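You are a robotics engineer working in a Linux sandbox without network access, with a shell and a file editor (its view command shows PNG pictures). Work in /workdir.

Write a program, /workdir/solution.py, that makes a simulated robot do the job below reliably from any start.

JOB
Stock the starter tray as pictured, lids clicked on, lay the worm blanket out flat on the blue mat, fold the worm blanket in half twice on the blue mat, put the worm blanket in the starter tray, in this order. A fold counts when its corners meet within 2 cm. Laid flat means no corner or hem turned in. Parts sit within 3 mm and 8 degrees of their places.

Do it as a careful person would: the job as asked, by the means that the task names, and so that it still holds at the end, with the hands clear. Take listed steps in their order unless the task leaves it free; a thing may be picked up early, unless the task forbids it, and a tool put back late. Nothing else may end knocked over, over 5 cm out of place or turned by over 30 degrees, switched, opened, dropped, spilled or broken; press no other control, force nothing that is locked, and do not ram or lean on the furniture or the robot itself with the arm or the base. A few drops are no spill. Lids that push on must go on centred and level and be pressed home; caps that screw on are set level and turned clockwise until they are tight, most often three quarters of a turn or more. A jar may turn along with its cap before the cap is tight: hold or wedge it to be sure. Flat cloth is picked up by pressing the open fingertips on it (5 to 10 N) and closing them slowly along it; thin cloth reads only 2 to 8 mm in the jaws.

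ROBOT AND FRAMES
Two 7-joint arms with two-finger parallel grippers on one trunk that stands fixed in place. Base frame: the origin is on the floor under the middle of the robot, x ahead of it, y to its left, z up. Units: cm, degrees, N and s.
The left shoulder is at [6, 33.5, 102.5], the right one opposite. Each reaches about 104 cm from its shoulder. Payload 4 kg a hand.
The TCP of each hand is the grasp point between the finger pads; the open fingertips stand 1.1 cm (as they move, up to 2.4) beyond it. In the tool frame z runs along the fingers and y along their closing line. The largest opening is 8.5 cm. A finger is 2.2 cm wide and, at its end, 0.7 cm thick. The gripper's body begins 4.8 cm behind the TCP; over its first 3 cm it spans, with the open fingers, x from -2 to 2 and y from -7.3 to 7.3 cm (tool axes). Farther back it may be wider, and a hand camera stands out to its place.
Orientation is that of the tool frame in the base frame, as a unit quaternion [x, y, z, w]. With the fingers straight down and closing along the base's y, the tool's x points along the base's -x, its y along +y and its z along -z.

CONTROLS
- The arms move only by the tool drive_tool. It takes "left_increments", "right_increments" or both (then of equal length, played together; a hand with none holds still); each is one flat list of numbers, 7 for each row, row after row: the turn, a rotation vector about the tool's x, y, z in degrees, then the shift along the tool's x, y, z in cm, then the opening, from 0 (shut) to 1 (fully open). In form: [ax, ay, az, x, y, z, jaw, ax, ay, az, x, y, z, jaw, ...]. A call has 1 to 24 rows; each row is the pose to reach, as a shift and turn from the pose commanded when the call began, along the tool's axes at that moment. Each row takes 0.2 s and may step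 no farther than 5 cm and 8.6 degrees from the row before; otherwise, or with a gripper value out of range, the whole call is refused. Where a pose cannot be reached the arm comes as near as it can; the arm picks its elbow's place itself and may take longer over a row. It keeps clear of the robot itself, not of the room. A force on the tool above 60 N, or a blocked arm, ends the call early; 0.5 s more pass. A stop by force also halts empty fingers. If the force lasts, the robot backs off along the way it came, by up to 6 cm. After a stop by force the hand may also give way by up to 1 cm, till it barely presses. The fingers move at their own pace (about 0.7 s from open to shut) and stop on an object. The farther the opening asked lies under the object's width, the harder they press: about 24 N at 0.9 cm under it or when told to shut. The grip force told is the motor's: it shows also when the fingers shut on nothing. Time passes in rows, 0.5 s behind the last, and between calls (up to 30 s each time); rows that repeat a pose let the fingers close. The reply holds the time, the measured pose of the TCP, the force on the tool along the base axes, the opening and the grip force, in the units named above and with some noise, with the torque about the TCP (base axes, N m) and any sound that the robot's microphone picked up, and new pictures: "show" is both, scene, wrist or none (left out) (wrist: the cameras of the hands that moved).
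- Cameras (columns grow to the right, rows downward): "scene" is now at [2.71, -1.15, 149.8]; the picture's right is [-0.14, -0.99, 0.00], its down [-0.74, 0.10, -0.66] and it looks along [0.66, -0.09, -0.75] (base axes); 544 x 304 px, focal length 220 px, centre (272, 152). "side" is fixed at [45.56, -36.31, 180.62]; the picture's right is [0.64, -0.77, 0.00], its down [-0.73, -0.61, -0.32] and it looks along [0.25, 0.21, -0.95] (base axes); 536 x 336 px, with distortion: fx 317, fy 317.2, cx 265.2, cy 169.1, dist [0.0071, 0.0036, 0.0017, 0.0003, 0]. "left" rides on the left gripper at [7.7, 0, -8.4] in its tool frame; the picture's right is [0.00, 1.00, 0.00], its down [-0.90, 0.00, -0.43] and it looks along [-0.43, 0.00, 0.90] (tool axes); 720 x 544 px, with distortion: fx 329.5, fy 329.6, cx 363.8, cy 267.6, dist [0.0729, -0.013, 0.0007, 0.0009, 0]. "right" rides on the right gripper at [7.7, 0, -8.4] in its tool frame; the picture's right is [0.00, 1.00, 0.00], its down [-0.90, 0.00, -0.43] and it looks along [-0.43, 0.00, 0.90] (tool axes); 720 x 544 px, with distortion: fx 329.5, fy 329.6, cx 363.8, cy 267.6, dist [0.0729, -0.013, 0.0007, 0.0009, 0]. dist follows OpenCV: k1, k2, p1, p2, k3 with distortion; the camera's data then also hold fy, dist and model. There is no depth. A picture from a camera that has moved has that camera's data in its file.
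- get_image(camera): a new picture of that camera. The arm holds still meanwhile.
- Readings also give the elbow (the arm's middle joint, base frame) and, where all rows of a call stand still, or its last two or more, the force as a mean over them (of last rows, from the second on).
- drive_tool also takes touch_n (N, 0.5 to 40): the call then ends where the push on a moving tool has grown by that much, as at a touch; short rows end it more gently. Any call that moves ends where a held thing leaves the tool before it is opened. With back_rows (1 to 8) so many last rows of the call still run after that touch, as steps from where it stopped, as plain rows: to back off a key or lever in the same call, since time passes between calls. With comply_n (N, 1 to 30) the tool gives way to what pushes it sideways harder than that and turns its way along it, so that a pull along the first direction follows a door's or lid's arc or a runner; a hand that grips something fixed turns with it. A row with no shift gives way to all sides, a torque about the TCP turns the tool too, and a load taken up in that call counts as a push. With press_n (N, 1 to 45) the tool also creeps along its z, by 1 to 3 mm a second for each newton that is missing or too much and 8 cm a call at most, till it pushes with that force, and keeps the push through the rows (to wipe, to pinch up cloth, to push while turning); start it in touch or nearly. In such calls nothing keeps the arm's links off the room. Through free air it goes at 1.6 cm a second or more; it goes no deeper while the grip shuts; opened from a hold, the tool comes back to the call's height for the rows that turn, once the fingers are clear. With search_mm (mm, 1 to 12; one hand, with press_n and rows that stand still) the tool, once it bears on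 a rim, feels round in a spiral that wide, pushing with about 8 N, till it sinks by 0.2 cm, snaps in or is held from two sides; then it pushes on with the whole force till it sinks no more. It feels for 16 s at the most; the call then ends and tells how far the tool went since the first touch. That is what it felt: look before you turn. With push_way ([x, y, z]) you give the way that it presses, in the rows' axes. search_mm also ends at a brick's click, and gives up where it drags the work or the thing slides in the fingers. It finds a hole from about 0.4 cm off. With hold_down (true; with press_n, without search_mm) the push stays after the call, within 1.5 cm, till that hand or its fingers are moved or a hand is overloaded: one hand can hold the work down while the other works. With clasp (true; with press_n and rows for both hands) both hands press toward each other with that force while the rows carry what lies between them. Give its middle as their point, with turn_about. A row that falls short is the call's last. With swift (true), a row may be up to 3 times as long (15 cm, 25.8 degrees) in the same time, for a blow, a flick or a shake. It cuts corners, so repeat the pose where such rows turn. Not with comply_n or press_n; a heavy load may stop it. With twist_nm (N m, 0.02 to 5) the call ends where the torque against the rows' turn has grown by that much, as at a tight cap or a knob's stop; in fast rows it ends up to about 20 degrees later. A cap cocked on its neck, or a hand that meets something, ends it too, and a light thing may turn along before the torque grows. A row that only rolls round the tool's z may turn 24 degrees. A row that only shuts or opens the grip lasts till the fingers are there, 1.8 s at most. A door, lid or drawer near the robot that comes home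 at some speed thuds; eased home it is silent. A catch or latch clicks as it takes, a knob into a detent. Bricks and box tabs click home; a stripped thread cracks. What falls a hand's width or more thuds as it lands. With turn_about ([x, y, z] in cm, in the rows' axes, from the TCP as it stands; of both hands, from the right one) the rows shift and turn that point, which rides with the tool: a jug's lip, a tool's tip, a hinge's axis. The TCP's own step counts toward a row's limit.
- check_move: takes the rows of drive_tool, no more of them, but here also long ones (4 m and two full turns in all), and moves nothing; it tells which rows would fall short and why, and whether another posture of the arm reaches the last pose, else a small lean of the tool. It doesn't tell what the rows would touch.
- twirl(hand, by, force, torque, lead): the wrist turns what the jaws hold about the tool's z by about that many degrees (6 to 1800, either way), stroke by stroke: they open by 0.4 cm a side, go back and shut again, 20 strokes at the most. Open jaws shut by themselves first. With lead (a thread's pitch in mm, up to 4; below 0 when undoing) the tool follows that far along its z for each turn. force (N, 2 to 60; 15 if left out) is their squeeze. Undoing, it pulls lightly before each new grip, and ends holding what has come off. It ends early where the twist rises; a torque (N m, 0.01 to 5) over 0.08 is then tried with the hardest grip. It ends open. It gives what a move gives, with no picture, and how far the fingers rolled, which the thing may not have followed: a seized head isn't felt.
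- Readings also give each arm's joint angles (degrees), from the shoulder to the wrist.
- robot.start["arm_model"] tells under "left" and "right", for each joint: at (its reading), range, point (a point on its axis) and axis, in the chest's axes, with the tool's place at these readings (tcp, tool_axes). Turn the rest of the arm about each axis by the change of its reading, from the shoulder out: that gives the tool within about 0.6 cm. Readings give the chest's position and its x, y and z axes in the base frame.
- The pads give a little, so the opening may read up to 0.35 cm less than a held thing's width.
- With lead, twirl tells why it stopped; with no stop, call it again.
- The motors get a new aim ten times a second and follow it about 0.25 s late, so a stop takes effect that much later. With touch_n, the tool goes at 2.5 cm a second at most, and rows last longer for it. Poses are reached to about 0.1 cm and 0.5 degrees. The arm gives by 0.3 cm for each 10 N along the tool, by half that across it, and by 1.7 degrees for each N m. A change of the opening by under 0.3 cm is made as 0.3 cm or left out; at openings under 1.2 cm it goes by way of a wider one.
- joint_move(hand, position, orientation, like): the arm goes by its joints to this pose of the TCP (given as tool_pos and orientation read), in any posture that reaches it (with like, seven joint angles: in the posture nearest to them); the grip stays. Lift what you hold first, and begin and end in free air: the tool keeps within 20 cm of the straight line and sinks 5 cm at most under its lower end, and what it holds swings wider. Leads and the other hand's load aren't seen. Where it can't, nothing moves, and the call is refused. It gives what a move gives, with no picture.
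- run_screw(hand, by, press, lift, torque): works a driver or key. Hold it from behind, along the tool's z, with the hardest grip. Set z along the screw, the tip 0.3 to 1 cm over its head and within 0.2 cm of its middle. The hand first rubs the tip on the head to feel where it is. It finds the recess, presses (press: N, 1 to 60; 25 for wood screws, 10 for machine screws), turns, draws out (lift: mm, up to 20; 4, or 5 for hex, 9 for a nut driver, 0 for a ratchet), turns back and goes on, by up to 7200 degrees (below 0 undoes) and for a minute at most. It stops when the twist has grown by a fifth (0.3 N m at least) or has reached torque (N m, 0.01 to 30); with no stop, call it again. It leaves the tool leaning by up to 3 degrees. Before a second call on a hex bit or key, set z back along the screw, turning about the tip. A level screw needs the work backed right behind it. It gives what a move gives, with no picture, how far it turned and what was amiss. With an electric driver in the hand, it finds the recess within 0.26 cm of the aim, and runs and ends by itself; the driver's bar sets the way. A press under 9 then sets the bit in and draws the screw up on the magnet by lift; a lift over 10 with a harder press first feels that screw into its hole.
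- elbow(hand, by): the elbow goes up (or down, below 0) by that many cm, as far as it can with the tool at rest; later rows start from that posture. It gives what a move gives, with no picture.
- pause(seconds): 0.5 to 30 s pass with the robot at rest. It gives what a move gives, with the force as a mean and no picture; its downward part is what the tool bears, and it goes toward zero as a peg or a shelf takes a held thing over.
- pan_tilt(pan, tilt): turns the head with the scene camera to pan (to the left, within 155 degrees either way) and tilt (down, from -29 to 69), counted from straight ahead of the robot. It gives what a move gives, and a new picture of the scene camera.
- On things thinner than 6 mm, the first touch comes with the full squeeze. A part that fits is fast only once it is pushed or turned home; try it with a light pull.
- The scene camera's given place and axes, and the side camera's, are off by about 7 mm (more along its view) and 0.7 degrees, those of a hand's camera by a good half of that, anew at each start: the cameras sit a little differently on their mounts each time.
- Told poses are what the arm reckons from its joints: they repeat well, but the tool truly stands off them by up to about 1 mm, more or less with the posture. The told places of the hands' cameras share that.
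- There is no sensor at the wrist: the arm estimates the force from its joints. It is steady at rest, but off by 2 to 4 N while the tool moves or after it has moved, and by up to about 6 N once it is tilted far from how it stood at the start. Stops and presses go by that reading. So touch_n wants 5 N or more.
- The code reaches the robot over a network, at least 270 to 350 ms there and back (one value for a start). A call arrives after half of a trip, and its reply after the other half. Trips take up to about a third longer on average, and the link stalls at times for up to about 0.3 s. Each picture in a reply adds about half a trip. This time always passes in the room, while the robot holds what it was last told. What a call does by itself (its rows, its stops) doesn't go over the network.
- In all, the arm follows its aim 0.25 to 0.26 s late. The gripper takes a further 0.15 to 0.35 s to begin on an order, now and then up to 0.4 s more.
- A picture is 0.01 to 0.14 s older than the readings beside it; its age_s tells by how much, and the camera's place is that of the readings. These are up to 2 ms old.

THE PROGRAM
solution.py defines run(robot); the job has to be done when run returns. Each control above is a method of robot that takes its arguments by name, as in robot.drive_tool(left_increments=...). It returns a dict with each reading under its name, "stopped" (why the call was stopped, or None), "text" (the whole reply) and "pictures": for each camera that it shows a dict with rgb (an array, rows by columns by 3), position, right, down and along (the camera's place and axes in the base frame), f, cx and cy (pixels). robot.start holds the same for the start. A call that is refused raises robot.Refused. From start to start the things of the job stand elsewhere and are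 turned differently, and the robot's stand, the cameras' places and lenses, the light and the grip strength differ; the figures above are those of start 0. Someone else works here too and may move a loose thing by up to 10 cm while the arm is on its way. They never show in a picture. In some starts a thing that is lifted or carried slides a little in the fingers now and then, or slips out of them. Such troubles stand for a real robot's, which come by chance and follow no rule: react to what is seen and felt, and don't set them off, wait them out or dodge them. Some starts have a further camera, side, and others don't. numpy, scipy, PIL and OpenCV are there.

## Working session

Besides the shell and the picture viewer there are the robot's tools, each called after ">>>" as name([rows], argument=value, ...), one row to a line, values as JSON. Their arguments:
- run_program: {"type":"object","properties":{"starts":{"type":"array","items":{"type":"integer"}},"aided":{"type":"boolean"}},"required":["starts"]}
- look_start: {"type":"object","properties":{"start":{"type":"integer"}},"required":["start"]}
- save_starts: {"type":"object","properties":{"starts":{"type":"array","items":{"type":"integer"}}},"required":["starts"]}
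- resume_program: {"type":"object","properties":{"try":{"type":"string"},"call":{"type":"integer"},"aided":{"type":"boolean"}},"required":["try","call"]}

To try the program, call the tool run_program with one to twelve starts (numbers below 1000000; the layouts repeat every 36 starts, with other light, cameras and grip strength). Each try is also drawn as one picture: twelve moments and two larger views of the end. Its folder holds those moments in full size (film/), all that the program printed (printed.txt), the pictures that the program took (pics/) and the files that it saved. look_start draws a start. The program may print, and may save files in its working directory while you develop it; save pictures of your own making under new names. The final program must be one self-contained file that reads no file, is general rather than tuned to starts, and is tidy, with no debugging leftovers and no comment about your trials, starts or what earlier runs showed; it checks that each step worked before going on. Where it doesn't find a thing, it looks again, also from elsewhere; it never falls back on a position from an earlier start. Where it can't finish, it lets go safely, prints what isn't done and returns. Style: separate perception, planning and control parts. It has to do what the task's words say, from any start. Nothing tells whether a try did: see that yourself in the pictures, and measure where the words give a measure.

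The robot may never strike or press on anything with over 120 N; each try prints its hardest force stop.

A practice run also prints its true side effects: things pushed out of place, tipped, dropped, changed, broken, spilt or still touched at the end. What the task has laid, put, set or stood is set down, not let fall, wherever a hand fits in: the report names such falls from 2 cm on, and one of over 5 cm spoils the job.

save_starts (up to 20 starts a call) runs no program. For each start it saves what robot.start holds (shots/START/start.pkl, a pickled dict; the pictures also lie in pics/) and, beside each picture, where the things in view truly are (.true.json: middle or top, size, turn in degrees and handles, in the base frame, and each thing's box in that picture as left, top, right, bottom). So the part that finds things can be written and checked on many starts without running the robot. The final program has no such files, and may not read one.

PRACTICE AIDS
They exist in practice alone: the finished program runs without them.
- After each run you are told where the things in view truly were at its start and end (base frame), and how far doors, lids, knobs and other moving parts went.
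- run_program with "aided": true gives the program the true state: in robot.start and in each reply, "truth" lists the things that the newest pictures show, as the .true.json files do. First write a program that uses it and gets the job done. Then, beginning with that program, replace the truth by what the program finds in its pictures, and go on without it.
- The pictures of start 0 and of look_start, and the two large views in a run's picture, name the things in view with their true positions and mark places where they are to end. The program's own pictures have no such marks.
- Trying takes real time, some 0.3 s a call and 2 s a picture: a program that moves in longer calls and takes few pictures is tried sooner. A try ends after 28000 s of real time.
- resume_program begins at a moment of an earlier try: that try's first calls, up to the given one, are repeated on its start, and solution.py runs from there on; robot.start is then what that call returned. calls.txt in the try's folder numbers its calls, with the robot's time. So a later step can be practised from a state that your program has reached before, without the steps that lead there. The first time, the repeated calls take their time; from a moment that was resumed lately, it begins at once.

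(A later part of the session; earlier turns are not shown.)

>>> run_program(starts=[24,25,26,27,28,29,30,31,32,33,34,35], aided=false)

```text
start 24: the program ran to its end; ended at 711 s after 323 calls; force stops 0; side effects: none; picture: runs/037_start24/film.png
truly, at the start (base frame, cm): green feed jar middle [61.8, -17.0, 76.7], turned -90.0 degrees; blue grit jar middle [61.6, -29.6, 76.7], turned -156.0 degrees; red lime jar middle [62.1, -36.7, 76.7], turned -50.0 degrees; worm tea bottle middle [57.0, -44.4, 78.2], turned -86.0 degrees; green jar lid middle [54.9, -28.9, 74.7], turned -179.0 degrees; blue jar lid middle [54.8, -38.5, 74.7], turned 102.0 degrees; red jar lid middle [53.7, -20.1, 74.7], turned 143.0 degrees; yellow bottle cap middle [54.4, -14.4, 74.8], turned -5.0 degrees; worm blanket middle [72.7, 7.7, 76.4], its own corners [[70.7, 10.7, 74.3], [69.4, -4.7, 74.8], [70.3, 12.5, 80.2], [73.4, 20.7, 75.0]], 22% lying open; blue mat top [71.5, 9.5, 74.2], turned -90.0 degrees; starter tray top [78.0, -26.3, 74.4], turned -90.0 degrees; red bug viewer middle [57.5, 36.0, 76.0], turned -90.0 degrees; yellow bug viewer middle [57.5, 44.5, 76.0], turned -90.0 degrees; green t-shirt middle [76.2, 41.9, 76.6], its own corners (two of the hem, then the upper outer ends) [[78.0, 41.1, 74.1], [74.6, 47.0, 74.1], [72.4, 50.6, 74.5], [82.8, 34.6, 74.1]], the middle of its top edge [76.2, 53.4, 74.1], 23% lying open
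truly, at the end (base frame, cm): green feed jar middle [85.8, -42.7, 77.1], turned -105.0 degrees; blue grit jar middle [80.7, -42.8, 77.1], turned -162.0 degrees; red lime jar middle [75.6, -42.8, 77.1], turned -61.0 degrees; worm tea bottle middle [70.5, -42.9, 78.6], turned -76.0 degrees; green jar lid middle [85.8, -42.7, 79.7], turned 175.0 degrees; blue jar lid middle [80.7, -42.8, 79.7], turned 105.0 degrees; red jar lid middle [75.6, -42.8, 79.7], turned 112.0 degrees; yellow bottle cap middle [70.5, -42.9, 82.7], turned -25.0 degrees; worm blanket middle [78.2, -26.5, 74.9], its own corners [[83.4, -17.2, 74.5], [84.4, -17.1, 74.9], [85.0, -17.1, 74.9], [83.8, -18.2, 75.5]], 26% lying open; blue mat top [71.5, 9.5, 74.2], turned -90.0 degrees; starter tray top [78.1, -26.3, 74.4], turned -90.0 degrees; red bug viewer middle [57.5, 36.0, 76.0], turned -90.0 degrees; yellow bug viewer middle [57.5, 44.5, 76.0], turned -90.0 degrees; green t-shirt middle [76.2, 41.9, 76.6], its own corners (two of the hem, then the upper outer ends) [[78.0, 41.1, 74.1], [74.6, 47.0, 74.1], [72.4, 50.6, 74.5], [82.8, 34.6, 74.1]], the middle of its top edge [76.2, 53.4, 74.1], 23% lying open; starter tray middle [78.1, -29.5, 75.5], turned -90.0 degrees
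trouble: the fingers did not catch the blanket as they should
done

start 25: the program ran to its end; ended at 2405 s after 972 calls; force stops 1, the hardest at 60 N; side effects: none; picture: runs/037_start25/film.png
truly, at the start (base frame, cm): green feed jar middle [58.5, -16.0, 76.7], turned -81.0 degrees; blue grit jar middle [58.7, -45.0, 76.7], turned -177.0 degrees; red lime jar middle [54.8, -27.7, 76.7], turned -125.0 degrees; worm tea bottle middle [62.1, -38.7, 78.2], turned 108.0 degrees; green jar lid middle [61.6, -28.1, 74.7], turned -118.0 degrees; blue jar lid middle [52.7, -40.2, 74.7], turned 82.0 degrees; red jar lid middle [54.6, -34.5, 74.7], turned -3.0 degrees; yellow bottle cap middle [63.3, -22.5, 74.8], turned 93.0 degrees; worm blanket middle [70.4, 13.8, 76.4], its own corners [[68.5, 17.2, 74.3], [68.6, 1.7, 74.8], [68.5, 19.5, 78.0], [71.1, 27.9, 74.3]], 22% lying open; blue mat top [71.5, 9.5, 74.2], turned -90.0 degrees; starter tray top [78.0, -26.3, 74.4], turned -90.0 degrees; starter tray middle [78.0, -29.5, 75.5], turned -90.0 degrees; red bug viewer middle [57.5, 36.0, 76.0], turned -90.0 degrees
truly, at the end (base frame, cm): green feed jar middle [85.8, -42.8, 77.1], turned -102.0 degrees; blue grit jar middle [80.7, -42.9, 77.1], turned -177.0 degrees; red lime jar middle [75.5, -42.7, 77.1], turned -138.0 degrees; worm tea bottle middle [70.4, -42.8, 78.6], turned 112.0 degrees; green jar lid middle [85.8, -42.8, 79.7], turned -129.0 degrees; blue jar lid middle [80.7, -42.9, 79.7], turned 52.0 degrees; red jar lid middle [75.5, -42.7, 79.7], turned -3.0 degrees; yellow bottle cap middle [70.4, -42.8, 82.7], turned 82.0 degrees; worm blanket middle [78.1, -27.0, 74.9], its own corners [[84.9, -18.2, 76.0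], [84.4, -18.7, 75.7], [85.0, -18.0, 74.5], [83.8, -18.4, 74.5]], 25% lying open; blue mat top [71.5, 9.5, 74.2], turned -90.0 degrees; starter tray top [78.0, -26.3, 74.4], turned -90.0 degrees; red bug viewer middle [57.5, 36.0, 76.0], turned -90.0 degrees; yellow bug viewer middle [57.5, 44.5, 76.0], turned -90.0 degrees; green t-shirt middle [76.2, 41.9, 76.6], its own corners (two of the hem, then the upper outer ends) [[78.0, 41.1, 74.1], [74.6, 47.0, 74.1], [72.4, 50.6, 74.5], [82.8, 34.6, 74.1]], the middle of its top edge [76.2, 53.4, 74.1], 23% lying open; starter tray middle [78.0, -29.5, 75.5], turned -90.0 degrees
trouble: the red jar is no longer where it was seen
trouble: stopped in row 12 (left hand): the force on the tool passed its limit at 60 N (the readings are from after the stop)
trouble: the fingers did not catch the blanket as they should
trouble: stopped in row 3 (left hand): the held thing left the tool
trouble: the corners of the folded blanket do not meet
trouble: the fingers did not catch the blanket as they should
trouble: the corners of the first fold would not meet
trouble: the blanket does not lie as it should
trouble: the fingers did not catch the blanket as they should
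trouble: the fingers did not catch the blanket as they should
trouble: stopped in row 1 (left hand): the held thing left the tool
done

start 26: the program ran to its end; ended at 765 s after 329 calls; force stops 0; side effects: none; picture: runs/037_start26/film.png
truly, at the start (base frame, cm): green feed jar middle [62.8, -16.1, 76.7], turned -97.0 degrees; blue grit jar middle [62.5, -25.7, 76.7], turned -99.0 degrees; red lime jar middle [56.8, -44.6, 76.7], turned 114.0 degrees; worm tea bottle middle [62.4, -32.0, 78.2], turned -32.0 degrees; green jar lid middle [55.2, -29.4, 74.7], turned -106.0 degrees; blue jar lid middle [59.1, -38.4, 74.7], turned -99.0 degrees; red jar lid middle [55.8, -21.3, 74.7], turned -79.0 degrees; yellow bottle cap middle [56.5, -15.8, 74.8], turned -61.0 degrees; worm blanket middle [72.3, 6.2, 76.3], its own corners [[72.5, 10.1, 74.7], [62.6, -1.9, 74.8], [74.0, 12.4, 77.0], [82.2, 16.4, 74.3]], 23% lying open; blue mat top [71.5, 9.5, 74.2], turned -90.0 degrees; starter tray top [78.0, -26.3, 74.4], turned -90.0 degrees; red bug viewer middle [57.5, 36.0, 76.0], turned -90.0 degrees; starter tray middle [78.0, -29.5, 75.5], turned -90.0 degrees
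truly, at the end (base frame, cm): green feed jar middle [85.6, -42.8, 77.1], turned -109.0 degrees; blue grit jar middle [80.5, -42.8, 77.1], turned -66.0 degrees; red lime jar middle [75.4, -42.8, 77.1], turned 126.0 degrees; worm tea bottle middle [70.3, -42.8, 78.6], turned -30.0 degrees; green jar lid middle [85.6, -42.8, 79.7], turned -105.0 degrees; blue jar lid middle [80.5, -42.8, 79.7], turned -100.0 degrees; red jar lid middle [75.4, -42.8, 79.7], turned -112.0 degrees; yellow bottle cap middle [70.3, -42.8, 82.7], turned -77.0 degrees; worm blanket middle [78.2, -26.3, 74.8], its own corners [[84.4, -16.8, 74.9], [84.9, -17.0, 74.8], [84.8, -16.9, 74.7], [83.9, -17.7, 74.5]], 26% lying open; blue mat top [71.5, 9.5, 74.2], turned -90.0 degrees; starter tray top [78.0, -26.3, 74.4], turned -90.0 degrees; red bug viewer middle [57.5, 36.0, 76.0], turned -90.0 degrees; yellow bug viewer middle [57.5, 44.5, 76.0], turned -90.0 degrees; green t-shirt middle [76.2, 41.9, 76.6], its own corners (two of the hem, then the upper outer ends) [[78.0, 41.1, 74.1], [74.6, 47.0, 74.1], [72.4, 50.6, 74.5], [82.8, 34.6, 74.1]], the middle of its top edge [76.2, 53.4, 74.1], 23% lying open; starter tray middle [78.0, -29.5, 75.5], turned -90.0 degrees
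trouble: the blanket's lowest point could not be taken
done

start 27: the program ran to its end; ended at 740 s after 326 calls; force stops 0; side effects: none; picture: runs/037_start27/film.png
truly, at the start (base frame, cm): green feed jar middle [62.5, -20.3, 76.7], turned -87.0 degrees; blue grit jar middle [61.5, -37.0, 76.7], turned -94.0 degrees; red lime jar middle [61.8, -30.4, 76.7], turned 64.0 degrees; worm tea bottle middle [56.4, -43.5, 78.2], turned -160.0 degrees; green jar lid middle [55.5, -30.4, 74.7], turned -79.0 degrees; blue jar lid middle [63.2, -42.9, 74.7], turned 171.0 degrees; red jar lid middle [54.9, -22.4, 74.7], turned -93.0 degrees; yellow bottle cap middle [55.8, -16.2, 74.8], turned 130.0 degrees; worm blanket middle [73.5, 13.0, 76.2], its own corners [[70.3, 15.4, 74.3], [71.7, 0.7, 74.7], [78.1, 20.0, 74.9], [71.9, 26.6, 74.3]], 26% lying open; blue mat top [71.5, 9.5, 74.2], turned -90.0 degrees; starter tray top [78.0, -26.3, 74.4], turned -90.0 degrees; red bug viewer middle [57.5, 36.0, 76.0], turned -90.0 degrees; starter tray middle [78.0, -29.5, 75.5], turned -90.0 degrees; yellow bug viewer middle [57.5, 44.5, 76.0], turned -90.0 degrees
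truly, at the end (base frame, cm): green feed jar middle [85.7, -42.8, 77.1], turned -98.0 degrees; blue grit jar middle [80.5, -42.8, 77.1], turned -118.0 degrees; red lime jar middle [75.5, -42.8, 77.1], turned 61.0 degrees; worm tea bottle middle [70.4, -42.8, 78.6], turned -150.0 degrees; green jar lid middle [85.7, -42.8, 79.7], turned -78.0 degrees; blue jar lid middle [80.5, -42.8, 79.7], turned -177.0 degrees; red jar lid middle [75.5, -42.8, 79.7], turned -105.0 degrees; yellow bottle cap middle [70.4, -42.8, 82.7], turned 110.0 degrees; worm blanket middle [78.4, -26.4, 74.8], its own corners [[83.9, -17.3, 74.5], [83.8, -17.8, 75.4], [85.0, -17.3, 75.5], [84.2, -18.5, 75.1]], 26% lying open; blue mat top [71.5, 9.5, 74.2], turned -90.0 degrees; starter tray top [78.0, -26.3, 74.4], turned -90.0 degrees; red bug viewer middle [57.5, 36.0, 76.0], turned -90.0 degrees; yellow bug viewer middle [57.5, 44.5, 76.0], turned -90.0 degrees; green t-shirt middle [76.2, 41.9, 76.6], its own corners (two of the hem, then the upper outer ends) [[78.0, 41.1, 74.1], [74.6, 47.0, 74.1], [72.4, 50.6, 74.5], [82.8, 34.6, 74.1]], the middle of its top edge [76.2, 53.4, 74.1], 23% lying open; starter tray middle [78.0, -29.5, 75.5], turned -90.0 degrees
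done

start 28: the program ran to its end; ended at 3601 s after 1425 calls; force stops 0; side effects: none; picture: runs/037_start28/film.png
truly, at the start (base frame, cm): green feed jar middle [63.2, -13.9, 76.7], turned -40.0 degrees; blue grit jar middle [63.2, -24.3, 76.7], turned -11.0 degrees; red lime jar middle [62.2, -37.2, 76.7], turned 57.0 degrees; worm tea bottle middle [61.2, -43.5, 78.2], turned 73.0 degrees; green jar lid middle [57.3, -27.4, 74.7], turned -103.0 degrees; blue jar lid middle [54.6, -38.2, 74.7], turned -142.0 degrees; red jar lid middle [57.1, -20.7, 74.7], turned -89.0 degrees; yellow bottle cap middle [52.2, -14.5, 74.8], turned 160.0 degrees; worm blanket middle [77.6, 11.2, 76.3], its own corners [[76.2, 14.9, 74.3], [72.4, 0.2, 74.3], [76.4, 13.6, 79.7], [80.2, 24.4, 74.3]], 23% lying open; blue mat top [71.5, 9.5, 74.2], turned -90.0 degrees; starter tray top [78.0, -26.3, 74.4], turned -90.0 degrees; starter tray middle [78.0, -29.5, 75.5], turned -90.0 degrees; red bug viewer middle [57.5, 36.0, 76.0], turned -90.0 degrees
truly, at the end (base frame, cm): green feed jar middle [85.7, -42.9, 77.1], turned -58.0 degrees; blue grit jar middle [80.6, -42.9, 77.1], turned -20.0 degrees; red lime jar middle [75.4, -42.8, 77.1], turned 103.0 degrees; worm tea bottle middle [70.4, -42.9, 78.6], turned 83.0 degrees; green jar lid middle [85.7, -42.9, 79.7], turned -104.0 degrees; blue jar lid middle [80.6, -42.9, 79.7], turned -137.0 degrees; red jar lid middle [75.4, -42.8, 79.7], turned -104.0 degrees; yellow bottle cap middle [70.4, -42.9, 82.7], turned 145.0 degrees; worm blanket middle [64.0, -1.2, 76.2], its own corners [[57.1, -6.2, 74.3], [63.0, -4.5, 74.3], [62.0, 0.0, 74.3], [61.3, 2.6, 74.3]], 20% lying open; blue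 mat top [71.5, 9.5, 74.2], turned -90.0 degrees; starter tray top [78.0, -26.3, 74.4], turned -90.0 degrees; red bug viewer middle [57.5, 36.0, 76.0], turned -90.0 degrees; yellow bug viewer middle [57.5, 44.5, 76.0], turned -90.0 degrees; green t-shirt middle [76.2, 41.9, 76.6], its own corners (two of the hem, then the upper outer ends) [[78.0, 41.1, 74.1], [74.6, 47.0, 74.1], [72.4, 50.6, 74.5], [82.8, 34.6, 74.1]], the middle of its top edge [76.2, 53.4, 74.1], 23% lying open; starter tray middle [78.0, -29.5, 75.5], turned -90.0 degrees
trouble: stopped in row 7 (left hand): the held thing left the tool
trouble: stopped in row 2 (left hand): the held thing left the tool
trouble: the blanket does not lie as it should
trouble: the fingers did not catch the blanket as they should
trouble: stopped in row 3 (right hand): the held thing left the tool
trouble: the fingers did not catch the blanket as they should
trouble: the fingers did not catch the blanket as they should
trouble: the corners of the folded blanket do not meet
trouble: stopped in row 4 (left hand): the held thing left the tool
trouble: the lower layer was not caught
trouble: the blanket does not lie as it should
trouble: stopped in row 5 (right hand): the held thing left the tool
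trouble: stopped in row 4 (right hand): the held thing left the tool
trouble: stopped in row 5 (left hand): the held thing left the tool
trouble: the blanket does not lie as it should
trouble: stopped in row 7 (left hand): the held thing left the tool
trouble: the corners of the folded blanket do not meet
trouble: stopped in row 7 (left hand): the held thing left the tool
trouble: the corners of the folded blanket do not meet
trouble: the blanket's lowest point was not found
trouble: the blanket's lowest point was not found
gave up (the blanket takes too long); not done: laying the blanket out flat, the first fold, the second fold, putting the blanket in the tray

start 29: the program ran to its end; ended at 1179 s after 481 calls; force stops 0; side effects: none; picture: runs/037_start29/film.png
truly, at the start (base frame, cm): green feed jar middle [57.7, -15.6, 76.7], turned -92.0 degrees; blue grit jar middle [62.3, -25.0, 76.7], turned -105.0 degrees; red lime jar middle [63.5, -33.0, 76.7], turned -87.0 degrees; worm tea bottle middle [56.5, -39.3, 78.2], turned -62.0 degrees; green jar lid middle [55.9, -45.6, 74.7], turned 172.0 degrees; blue jar lid middle [62.6, -44.4, 74.7], turned -177.0 degrees; red jar lid middle [55.4, -31.2, 74.7], turned -25.0 degrees; yellow bottle cap middle [53.2, -23.9, 74.8], turned 142.0 degrees; worm blanket middle [69.0, 12.3, 76.7], its own corners [[68.9, 15.9, 74.3], [60.9, 4.2, 76.1], [64.9, 9.7, 79.2], [76.8, 22.9, 74.8]], 24% lying open; blue mat top [71.5, 9.5, 74.2], turned -90.0 degrees; starter tray top [78.0, -26.3, 74.4], turned -90.0 degrees; red bug viewer middle [57.5, 36.0, 76.0], turned -90.0 degrees
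truly, at the end (base frame, cm): green feed jar middle [85.7, -42.8, 77.1], turned -109.0 degrees; blue grit jar middle [80.6, -42.8, 77.1], turned -114.0 degrees; red lime jar middle [75.4, -42.8, 77.1], turned -88.0 degrees; worm tea bottle middle [70.4, -42.8, 78.6], turned -58.0 degrees; green jar lid middle [85.7, -42.8, 79.7], turned -169.0 degrees; blue jar lid middle [80.6, -42.8, 79.7], turned -166.0 degrees; red jar lid middle [75.4, -42.8, 79.7], turned -31.0 degrees; yellow bottle cap middle [70.4, -42.8, 82.7], turned 132.0 degrees; worm blanket middle [77.9, -26.5, 74.8], its own corners [[84.2, -17.3, 75.6], [84.7, -17.9, 75.8], [84.7, -17.6, 74.5], [83.6, -17.7, 74.5]], 26% lying open; blue mat top [71.5, 9.5, 74.2], turned -90.0 degrees; starter tray top [78.0, -26.3, 74.4], turned -90.0 degrees; red bug viewer middle [57.5, 36.0, 76.0], turned -90.0 degrees; yellow bug viewer middle [57.5, 44.5, 76.0], turned -90.0 degrees; green t-shirt middle [76.2, 41.9, 76.6], its own corners (two of the hem, then the upper outer ends) [[78.0, 41.1, 74.1], [74.6, 47.0, 74.1], [72.4, 50.6, 74.5], [82.8, 34.6, 74.1]], the middle of its top edge [76.2, 53.4, 74.1], 23% lying open; starter tray middle [78.0, -29.5, 75.5], turned -90.0 degrees
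trouble: the corners of the folded blanket do not meet
done

start 30: the program ran to its end; ended at 3625 s after 1516 calls; force stops 1, the hardest at 60 N; side effects: none; picture: runs/037_start30/film.png
truly, at the start (base frame, cm): green feed jar middle [62.8, -16.0, 76.7], turned -77.0 degrees; blue grit jar middle [62.7, -32.1, 76.7], turned 146.0 degrees; red lime jar middle [56.4, -29.6, 76.7], turned -120.0 degrees; worm tea bottle middle [61.5, -41.3, 78.2], turned -91.0 degrees; green jar lid middle [54.8, -43.0, 74.7], turned -178.0 degrees; blue jar lid middle [55.9, -37.0, 74.7], turned -88.0 degrees; red jar lid middle [53.5, -16.7, 74.7], turned -161.0 degrees; yellow bottle cap middle [60.6, -22.2, 74.8], turned -33.0 degrees; worm blanket middle [74.4, 7.1, 76.2], its own corners [[73.4, 10.8, 74.3], [68.7, -3.5, 74.3], [72.2, 11.8, 79.0], [78.5, 17.7, 75.0]], 23% lying open; blue mat top [71.5, 9.5, 74.2], turned -90.0 degrees; starter tray top [78.0, -26.3, 74.4], turned -90.0 degrees; red bug viewer middle [57.5, 36.0, 76.0], turned -90.0 degrees; yellow bug viewer middle [57.5, 44.5, 76.0], turned -90.0 degrees
truly, at the end (base frame, cm): green feed jar middle [85.7, -42.7, 77.1], turned -99.0 degrees; blue grit jar middle [80.6, -42.7, 77.1], turned 149.0 degrees; red lime jar middle [75.4, -42.8, 77.1], turned -125.0 degrees; worm tea bottle middle [70.4, -42.9, 78.6], turned -80.0 degrees; green jar lid middle [85.7, -42.7, 79.7], turned 145.0 degrees; blue jar lid middle [80.6, -42.7, 79.7], turned -78.0 degrees; red jar lid middle [75.4, -42.8, 79.7], turned 179.0 degrees; yellow bottle cap middle [70.4, -42.9, 82.7], turned -42.0 degrees; worm blanket middle [64.1, 9.0, 76.9], its own corners [[60.7, -4.0, 74.9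], [65.3, 13.5, 74.8], [67.4, 14.4, 74.9], [69.0, 8.4, 75.0]], 18% lying open; blue mat top [71.5, 9.5, 74.2], turned -90.0 degrees; starter tray top [78.0, -26.3, 74.4], turned -90.0 degrees; red bug viewer middle [57.5, 36.0, 76.0], turned -90.0 degrees; yellow bug viewer middle [57.5, 44.5, 76.0], turned -90.0 degrees; green t-shirt middle [76.2, 41.9, 76.6], its own corners (two of the hem, then the upper outer ends) [[78.0, 41.1, 74.1], [74.6, 47.0, 74.1], [72.4, 50.6, 74.5], [82.8, 34.6, 74.1]], the middle of its top edge [76.2, 53.4, 74.1], 23% lying open; starter tray middle [78.0, -29.5, 75.5], turned -90.0 degrees
d
trouble: stopped in row 10 (right hand): the arm was blocked
trouble: stopped in row 5 (right hand): the held thing left the tool
trouble: stopped in row 7 (right hand): the arm was blocked
trouble: stopped in row 4 (right hand): the force on the tool passed its limit at 60 N (the readings are from after the stop)
trouble: the fingers did not catch the blanket as they should
trouble: the fingers did not catch the blanket as they should
trouble: the fingers did not catch the blanket as they should
trouble: stopped in row 11 (right hand): the held thing left the tool
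trouble: the fingers did not catch the blanket as they should
trouble: the fingers did not catch the blanket as they should
trouble: stopped in row 11 (right hand): the held thing left the tool
trouble: stopped in row 15 (right hand): the arm was blocked
trouble: stopped in row 5 (right hand): the held thing left the tool
trouble: the fingers did not catch the blanket as they should
trouble: stopped in row 8 (right hand): the arm was blocked
trouble: stopped in row 7 (right hand): the held thing left the tool
trouble: the fingers did not catch the blanket as they should
trouble: stopped in row 7 (right hand): the arm was blocked
trouble: stopped in row 8 (right hand): the arm was blocked
trouble: stopped in row 6 (right hand): the held thing left the tool
trouble: the fingers did not catch the blanket as they should
trouble: the fingers did not catch the blanket as they should
trouble: stopped in row 7 (right hand): the held thing left the tool
trouble: the fingers did not catch the blanket as they should
trouble: stopped in row 13 (right hand): the arm was blocked
trouble: the fingers did not catch the blanket as they should
trouble: the fingers did not catch the blanket as they should
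trouble: the fingers did not catch the blanket as they should
trouble: the fingers did not catch the blanket as they should
trouble: the fingers did not catch the blanket as they should
trouble: stopped in row 6 (right hand): the held thing left the tool
trouble: the fingers did not catch the blanket as they should
trouble: stopped in row 10 (right hand): the held thing left the tool
trouble: stopped in row 13 (right hand): the arm was blocked
trouble: stopped in row 10 (right hand): the arm was blocked
trouble: stopped in row 8 (right hand): the held thing left the tool
gave up (the blanket takes too long); not done: laying the blanket out flat, the first fold, the second fold, putting the blanket in the tray

start 31: the program ran to its end; ended at 3715 s after 1428 calls; force stops 0; side effects: none; picture: runs/037_start31/film.png
truly, at the start (base frame, cm): green feed jar middle [62.3, -19.1, 76.7], turned 7.0 degrees; blue grit jar middle [62.5, -25.3, 76.7], turned -89.0 degrees; red lime jar middle [62.7, -35.3, 76.7], turned 40.0 degrees; worm tea bottle middle [59.1, -43.1, 78.2], turned -71.0 degrees; green jar lid middle [56.9, -27.7, 74.7], turned -92.0 degrees; blue jar lid middle [55.9, -34.9, 74.7], turned -74.0 degrees; red jar lid middle [56.1, -18.9, 74.7], turned -85.0 degrees; yellow bottle cap middle [64.1, -13.3, 74.8], turned -92.0 degrees; worm blanket middle [76.4, 8.7, 76.2], its own corners [[74.5, 10.9, 74.3], [75.1, -3.9, 76.3], [71.0, 11.1, 79.0], [76.9, 21.6, 74.3]], 23% lying open; blue mat top [71.5, 9.5, 74.2], turned -90.0 degrees; starter tray top [78.0, -26.3, 74.4], turned -90.0 degrees; red bug viewer middle [57.5, 36.0, 76.0], turned -90.0 degrees; yellow bug viewer middle [57.5, 44.5, 76.0], turned -90.0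 degrees; green t-shirt middle [76.2, 41.9, 76.6], its own corners (two of the hem, then the upper outer ends) [[78.0, 41.1, 74.1], [74.6, 47.0, 74.1], [72.4, 50.6, 74.5], [82.8, 34.6, 74.1]], the middle of its top edge [76.2, 53.4, 74.1], 23% lying open; starter tray middle [78.0, -29.5, 75.5], turned -90.0 degrees
truly, at the end (base frame, cm): green feed jar middle [85.8, -42.7, 77.1], turned 34.0 degrees; blue grit jar middle [80.6, -42.8, 77.1], turned -99.0 degrees; red lime jar middle [75.6, -42.8, 77.1], turned 14.0 degrees; worm tea bottle middle [70.5, -42.8, 78.6], turned -61.0 degrees; green jar lid middle [85.8, -42.7, 79.7], turned -98.0 degrees; blue jar lid middle [80.6, -42.8, 79.7], turned -75.0 degrees; red jar lid middle [75.6, -42.8, 79.7], turned -92.0 degrees; yellow bottle cap middle [70.5, -42.8, 82.7], turned -112.0 degrees; worm blanket middle [61.6, 6.6, 75.0], its own corners [[55.8, 28.8, 75.1], [76.9, -1.4, 75.2], [54.0, -15.2, 74.6], [62.8, 17.7, 74.8]], 46% lying open; blue mat top [71.5, 9.5, 74.2], turned -90.0 degrees; starter tray top [78.1, -26.3, 74.4], turned -90.0 degrees; red bug viewer middle [57.5, 36.0, 76.0], turned -90.0 degrees; yellow bug viewer middle [57.5, 44.5, 76.0], turned -90.0 degrees; green t-shirt middle [76.2, 41.9, 76.6], its own corners (two of the hem, then the upper outer ends) [[78.0, 41.1, 74.1], [74.6, 47.0, 74.1], [72.4, 50.6, 74.5], [82.8, 34.6, 74.1]], the middle of its top edge [76.2, 53.4, 74.1], 23% lying open; starter tray middle [78.1, -29.5, 75.5], turned -90.0 degrees
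trouble: the red lid is no longer where it was seen
trouble: the blanket does not lie as it should
trouble: the fingers did not catch the blanket as they should
trouble: the blanket does not lie as it should
trouble: the fingers did not catch the blanket as they should
trouble: the corners of the folded blanket do not meet
trouble: stopped in row 11 (right hand): the held thing left the tool
trouble: stopped in row 1 (right hand): the held thing left the tool
trouble: the fingers did not catch the blanket as they should
trouble: the corners of the folded blanket do not meet
trouble: the fingers did not catch the blanket as they should
trouble: stopped in row 7 (left hand): the held thing left the tool
trouble: the fingers did not catch the blanket as they should
trouble: the fingers did not catch the blanket as they should
trouble: the blanket would not lie flat
gave up (the blanket takes too long); not done: laying the blanket out flat, the first fold, the second fold, putting the blanket in the tray

start 32: the program ran to its end; ended at 3289 s after 1276 calls; force stops 0; side effects: none; picture: runs/037_start32/film.png
truly, at the start (base frame, cm): green feed jar middle [62.2, -16.2, 76.7], turned -106.0 degrees; blue grit jar middle [62.6, -22.1, 76.7], turned -93.0 degrees; red lime jar middle [63.6, -30.6, 76.7], turned -87.0 degrees; worm tea bottle middle [54.8, -45.2, 78.2], turned 107.0 degrees; green jar lid middle [56.1, -28.6, 74.7], turned -68.0 degrees; blue jar lid middle [61.9, -40.2, 74.7], turned 17.0 degrees; red jar lid middle [54.5, -22.2, 74.7], turned -84.0 degrees; yellow bottle cap middle [52.3, -8.4, 74.9], turned -140.0 degrees; worm blanket middle [78.7, 9.4, 76.4], its own corners [[78.3, 12.9, 74.3], [73.5, -1.3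, 74.3], [76.8, 13.6, 79.3], [82.6, 22.2, 74.3]], 21% lying open; blue mat top [71.5, 9.5, 74.2], turned -90.0 degrees; starter tray top [78.0, -26.3, 74.4], turned -90.0 degrees; starter tray middle [78.0, -29.5, 75.5], turned -90.0 degrees; red bug viewer middle [57.5, 36.0, 76.0], turned -90.0 degrees
truly, at the end (base frame, cm): green feed jar middle [85.7, -42.9, 77.1], turned -175.0 degrees; blue grit jar middle [80.6, -42.9, 77.1], turned -104.0 degrees; red lime jar middle [75.4, -43.0, 77.1], turned -93.0 degrees; worm tea bottle middle [70.4, -43.1, 78.6], turned 125.0 degrees; green jar lid middle [85.7, -42.9, 79.7], turned -98.0 degrees; blue jar lid middle [80.6, -42.9, 79.7], turned 16.0 degrees; red jar lid middle [75.4, -43.0, 79.7], turned -101.0 degrees; yellow bottle cap middle [70.4, -43.1, 82.7], turned -166.0 degrees; worm blanket middle [77.6, -27.2, 74.9], its own corners [[83.9, -19.1, 76.6], [84.3, -18.5, 75.2], [83.9, -17.5, 74.5], [82.3, -19.5, 74.6]], 26% lying open; blue mat top [71.5, 9.5, 74.2], turned -90.0 degrees; starter tray top [77.8, -26.5, 74.4], turned -89.0 degrees; red bug viewer middle [57.5, 36.0, 76.0], turned -90.0 degrees; yellow bug viewer middle [57.5, 44.5, 76.0], turned -90.0 degrees; green t-shirt middle [76.2, 41.9, 76.6], its own corners (two of the hem, then the upper outer ends) [[78.0, 41.1, 74.1], [74.6, 47.0, 74.1], [72.4, 50.6, 74.5], [82.8, 34.6, 74.1]], the middle of its top edge [76.2, 53.4, 74.1], 23% lying open; starter tray middle [77.8, -29.7, 75.5], turned -89.0 degrees
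trouble: the blue lid is no longer where it was seen
trouble: the blanket is not where it was seen
trouble: the corners of the folded blanket do not meet
trouble: the fingers did not catch the blanket as they should
trouble: the fingers did not catch the blanket as they should
trouble: the blanket does not lie as it should
trouble: the corners of the folded blanket do not meet
trouble: stopped in row 3 (left hand): the held thing left the tool
trouble: the fingers did not catch the blanket as they should
trouble: the fingers did not catch the blanket as they should
trouble: the fingers did not catch the blanket as they should
trouble: the corners of the folded blanket do not meet
trouble: stopped in row 3 (left hand): the held thing left the tool
trouble: the fingers did not catch the blanket as they should
done

start 33: the program ran to its end; ended at 1980 s after 776 calls; force stops 0; side effects: none; picture: runs/037_start33/film.png
truly, at the start (base frame, cm): green feed jar middle [59.8, -31.2, 76.7], turned -40.0 degrees; blue grit jar middle [59.5, -24.1, 76.7], turned -102.0 degrees; red lime jar middle [62.5, -15.9, 76.7], turned -102.0 degrees; worm tea bottle middle [55.4, -42.6, 78.2], turned -124.0 degrees; green jar lid middle [61.7, -46.2, 74.7], turned 93.0 degrees; blue jar lid middle [61.8, -39.3, 74.7], turned 164.0 degrees; red jar lid middle [54.2, -16.1, 74.7], turned 75.0 degrees; yellow bottle cap middle [54.2, -29.7, 74.8], turned 91.0 degrees; worm blanket middle [71.9, 12.5, 76.5], its own corners [[70.1, 15.7, 74.4], [66.3, 1.3, 74.6], [74.0, 20.8, 78.3], [73.1, 24.9, 74.3]], 23% lying open; blue mat top [71.5, 9.5, 74.2], turned -90.0 degrees; starter tray top [78.0, -26.3, 74.4], turned -90.0 degrees; red bug viewer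 middle [57.5, 36.0, 76.0], turned -90.0 degrees; starter tray middle [78.0, -29.5, 75.5], turned -90.0 degrees
truly, at the end (base frame, cm): green feed jar middle [85.8, -42.8, 77.1], turned -39.0 degrees; blue grit jar middle [80.7, -42.8, 77.1], turned -112.0 degrees; red lime jar middle [75.5, -42.9, 77.1], turned -118.0 degrees; worm tea bottle middle [70.5, -42.8, 78.6], turned -116.0 degrees; green jar lid middle [85.8, -42.8, 79.7], turned 94.0 degrees; blue jar lid middle [80.7, -42.8, 79.7], turned 168.0 degrees; red jar lid middle [75.5, -42.9, 79.7], turned 54.0 degrees; yellow bottle cap middle [70.5, -42.8, 82.7], turned 83.0 degrees; worm blanket middle [77.9, -26.8, 74.9], its own corners [[84.6, -18.1, 76.2], [85.3, -18.5, 74.8], [85.3, -18.4, 74.6], [84.1, -18.3, 74.8]], 26% lying open; blue mat top [71.5, 9.5, 74.2], turned -90.0 degrees; starter tray top [78.1, -26.3, 74.4], turned -90.0 degrees; red bug viewer middle [57.5, 36.0, 76.0], turned -90.0 degrees; yellow bug viewer middle [57.5, 44.5, 76.0], turned -90.0 degrees; green t-shirt middle [76.2, 41.9, 76.6], its own corners (two of the hem, then the upper outer ends) [[78.0, 41.1, 74.1], [74.6, 47.0, 74.1], [72.4, 50.6, 74.5], [82.8, 34.6, 74.1]], the middle of its top edge [76.2, 53.4, 74.1], 23% lying open; starter tray middle [78.1, -29.5, 75.5], turned -90.0 degrees
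trouble: stopped in row 6 (left hand): the held thing left the tool
trouble: stopped in row 5 (left hand): the held thing left the tool
trouble: the fingers did not catch the blanket as they should
trouble: stopped in row 4 (left hand): the held thing left the tool
trouble: the corners of the folded blanket do not meet
trouble: the fingers did not catch the blanket as they should
trouble: the corners of the first fold would not meet
trouble: the blanket's lowest point was not found
done

start 34: the program ran to its end; ended at 3198 s after 1250 calls; force stops 0; side effects: none; picture: runs/037_start34/film.png
truly, at the start (base frame, cm): green feed jar middle [52.5, -1.0, 76.9], turned -13.0 degrees; blue grit jar middle [60.8, -20.5, 76.7], turned -71.0 degrees; red lime jar middle [55.5, -39.5, 76.7], turned -166.0 degrees; worm tea bottle middle [61.9, -44.5, 78.2], turned -72.0 degrees; green jar lid middle [54.9, -30.6, 74.7], turned -78.0 degrees; blue jar lid middle [61.6, -26.7, 74.7], turned 177.0 degrees; red jar lid middle [62.1, -37.2, 74.7], turned 63.0 degrees; yellow bottle cap middle [60.2, -14.7, 74.8], turned -60.0 degrees; worm blanket middle [66.9, 4.4, 76.6], its own corners [[64.7, 8.0, 74.4], [59.5, -5.4, 74.4], [66.1, 10.2, 80.9], [69.4, 16.2, 74.6]], 22% lying open; blue mat top [71.5, 9.5, 74.2], turned -90.0 degrees; starter tray top [78.0, -26.3, 74.4], turned -90.0 degrees; red bug viewer middle [57.5, 36.0, 76.0], turned -90.0 degrees
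truly, at the end (base frame, cm): green feed jar middle [85.7, -42.6, 77.1], turned -44.0 degrees; blue grit jar middle [80.6, -42.8, 77.1], turned -91.0 degrees; red lime jar middle [75.4, -42.8, 77.1], turned -159.0 degrees; worm tea bottle middle [70.3, -42.7, 78.6], turned -60.0 degrees; green jar lid middle [85.7, -42.6, 79.7], turned -79.0 degrees; blue jar lid middle [80.6, -42.8, 79.7], turned 169.0 degrees; red jar lid middle [75.4, -42.8, 79.7], turned 72.0 degrees; yellow bottle cap middle [70.3, -42.7, 82.7], turned -75.0 degrees; worm blanket middle [77.6, -26.7, 74.8], its own corners [[84.5, -18.0, 75.9], [84.2, -18.0, 75.6], [84.5, -17.6, 74.9], [83.3, -18.1, 74.5]], 26% lying open; blue mat top [71.5, 9.5, 74.2], turned -90.0 degrees; starter tray top [78.0, -26.2, 74.4], turned -90.0 degrees; red bug viewer middle [57.5, 36.0, 76.0], turned -90.0 degrees; yellow bug viewer middle [57.5, 44.5, 76.0], turned -90.0 degrees; green t-shirt middle [76.2, 41.9, 76.6], its own corners (two of the hem, then the upper outer ends) [[78.0, 41.1, 74.1], [74.6, 47.0, 74.1], [72.4, 50.6, 74.5], [82.8, 34.6, 74.1]], the middle of its top edge [76.2, 53.4, 74.1], 23% lying open; starter tray middle [78.0, -29.4, 75.5], turned -90.0 degrees
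trouble: the blue jar is no longer where it was seen
trouble: the corners of the folded blanket do not meet
trouble: two opposite corners were not found
trouble: stopped in row 13 (right hand): the held thing left the tool
trouble: the blanket does not lie as it should
trouble: the fingers did not catch the blanket as they should
trouble: the blanket's lowest point was not found
trouble: the fingers did not catch the blanket as they should
trouble: the fingers did not catch the blanket as they should
trouble: the fingers did not catch the blanket as they should
trouble: the fingers did not catch the blanket as they should
trouble: the blanket does not lie as it should
done

start 35: the program ran to its end; ended at 3494 s after 1310 calls; force stops 0; side effects: none; picture: runs/037_start35/film.png
truly, at the start (base frame, cm): green feed jar middle [59.9, -16.7, 76.7], turned -154.0 degrees; blue grit jar middle [62.1, -23.9, 76.7], turned -75.0 degrees; red lime jar middle [61.5, -36.0, 76.7], turned -97.0 degrees; worm tea bottle middle [62.1, -41.4, 78.2], turned -88.0 degrees; green jar lid middle [54.1, -27.5, 74.7], turned -67.0 degrees; blue jar lid middle [54.6, -44.0, 74.7], turned 50.0 degrees; red jar lid middle [54.9, -36.9, 74.7], turned 168.0 degrees; yellow bottle cap middle [53.6, -19.3, 74.8], turned 176.0 degrees; worm blanket middle [70.1, 8.6, 76.6], its own corners [[70.4, 12.3, 74.4], [61.1, 0.4, 74.8], [69.1, 14.2, 79.8], [77.9, 18.5, 74.3]], 20% lying open; starter tray top [78.0, -26.3, 74.4], turned -90.0 degrees; red bug viewer middle [57.5, 36.0, 76.0], turned -90.0 degrees; starter tray middle [78.0, -29.5, 75.5], turned -90.0 degrees; yellow bug viewer middle [57.5, 44.5, 76.0], turned -90.0 degrees
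truly, at the end (base frame, cm): green feed jar middle [85.6, -42.7, 77.1], turned -171.0 degrees; blue grit jar middle [80.5, -42.8, 77.1], turned -85.0 degrees; red lime jar middle [75.4, -42.8, 77.1], turned -57.0 degrees; worm tea bottle middle [70.4, -42.8, 78.6], turned -78.0 degrees; green jar lid middle [85.6, -42.7, 79.7], turned -75.0 degrees; blue jar lid middle [80.5, -42.8, 79.7], turned 59.0 degrees; red jar lid middle [75.4, -42.8, 79.7], turned 168.0 degrees; yellow bottle cap middle [70.4, -42.8, 82.7], turned 161.0 degrees; worm blanket middle [77.8, -26.5, 74.9], its own corners [[84.7, -17.4, 74.5], [83.2, -17.8, 74.7], [84.6, -18.4, 76.2], [83.3, -18.6, 75.8]], 26% lying open; blue mat top [71.5, 9.5, 74.2], turned -90.0 degrees; starter tray top [78.0, -26.3, 74.4], turned -90.0 degrees; red bug viewer middle [57.5, 36.0, 76.0], turned -90.0 degrees; yellow bug viewer middle [57.5, 44.5, 76.0], turned -90.0 degrees; green t-shirt middle [76.2, 41.9, 76.6], its own corners (two of the hem, then the upper outer ends) [[78.0, 41.1, 74.1], [74.6, 47.0, 74.1], [72.4, 50.6, 74.5], [82.8, 34.6, 74.1]], the middle of its top edge [76.2, 53.4, 74.1], 23% lying open; starter tray middle [78.0, -29.5, 75.5], turned -90.0 degrees
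trouble: stopped in row 3 (right hand): the held thing left the tool
trouble: the corners of the folded blanket do not meet
trouble: the corners of the folded blanket do not meet
trouble: the blanket does not lie as it should
trouble: the fingers did not catch the blanket as they should
trouble: the corners of the folded blanket do not meet
trouble: stopped in row 3 (left hand): the held thing left the tool
trouble: the corners of the folded blanket do not meet
trouble: stopped in row 2 (right hand): the held thing left the tool
trouble: the blanket does not lie as it should
trouble: stopped in row 1 (right hand): the held thing left the tool
done
```

```bash
cd /workdir && cmp solution.py old/solution_037.py && echo same && wc -l solution.py
```

```text
same
2307 solution.py
```

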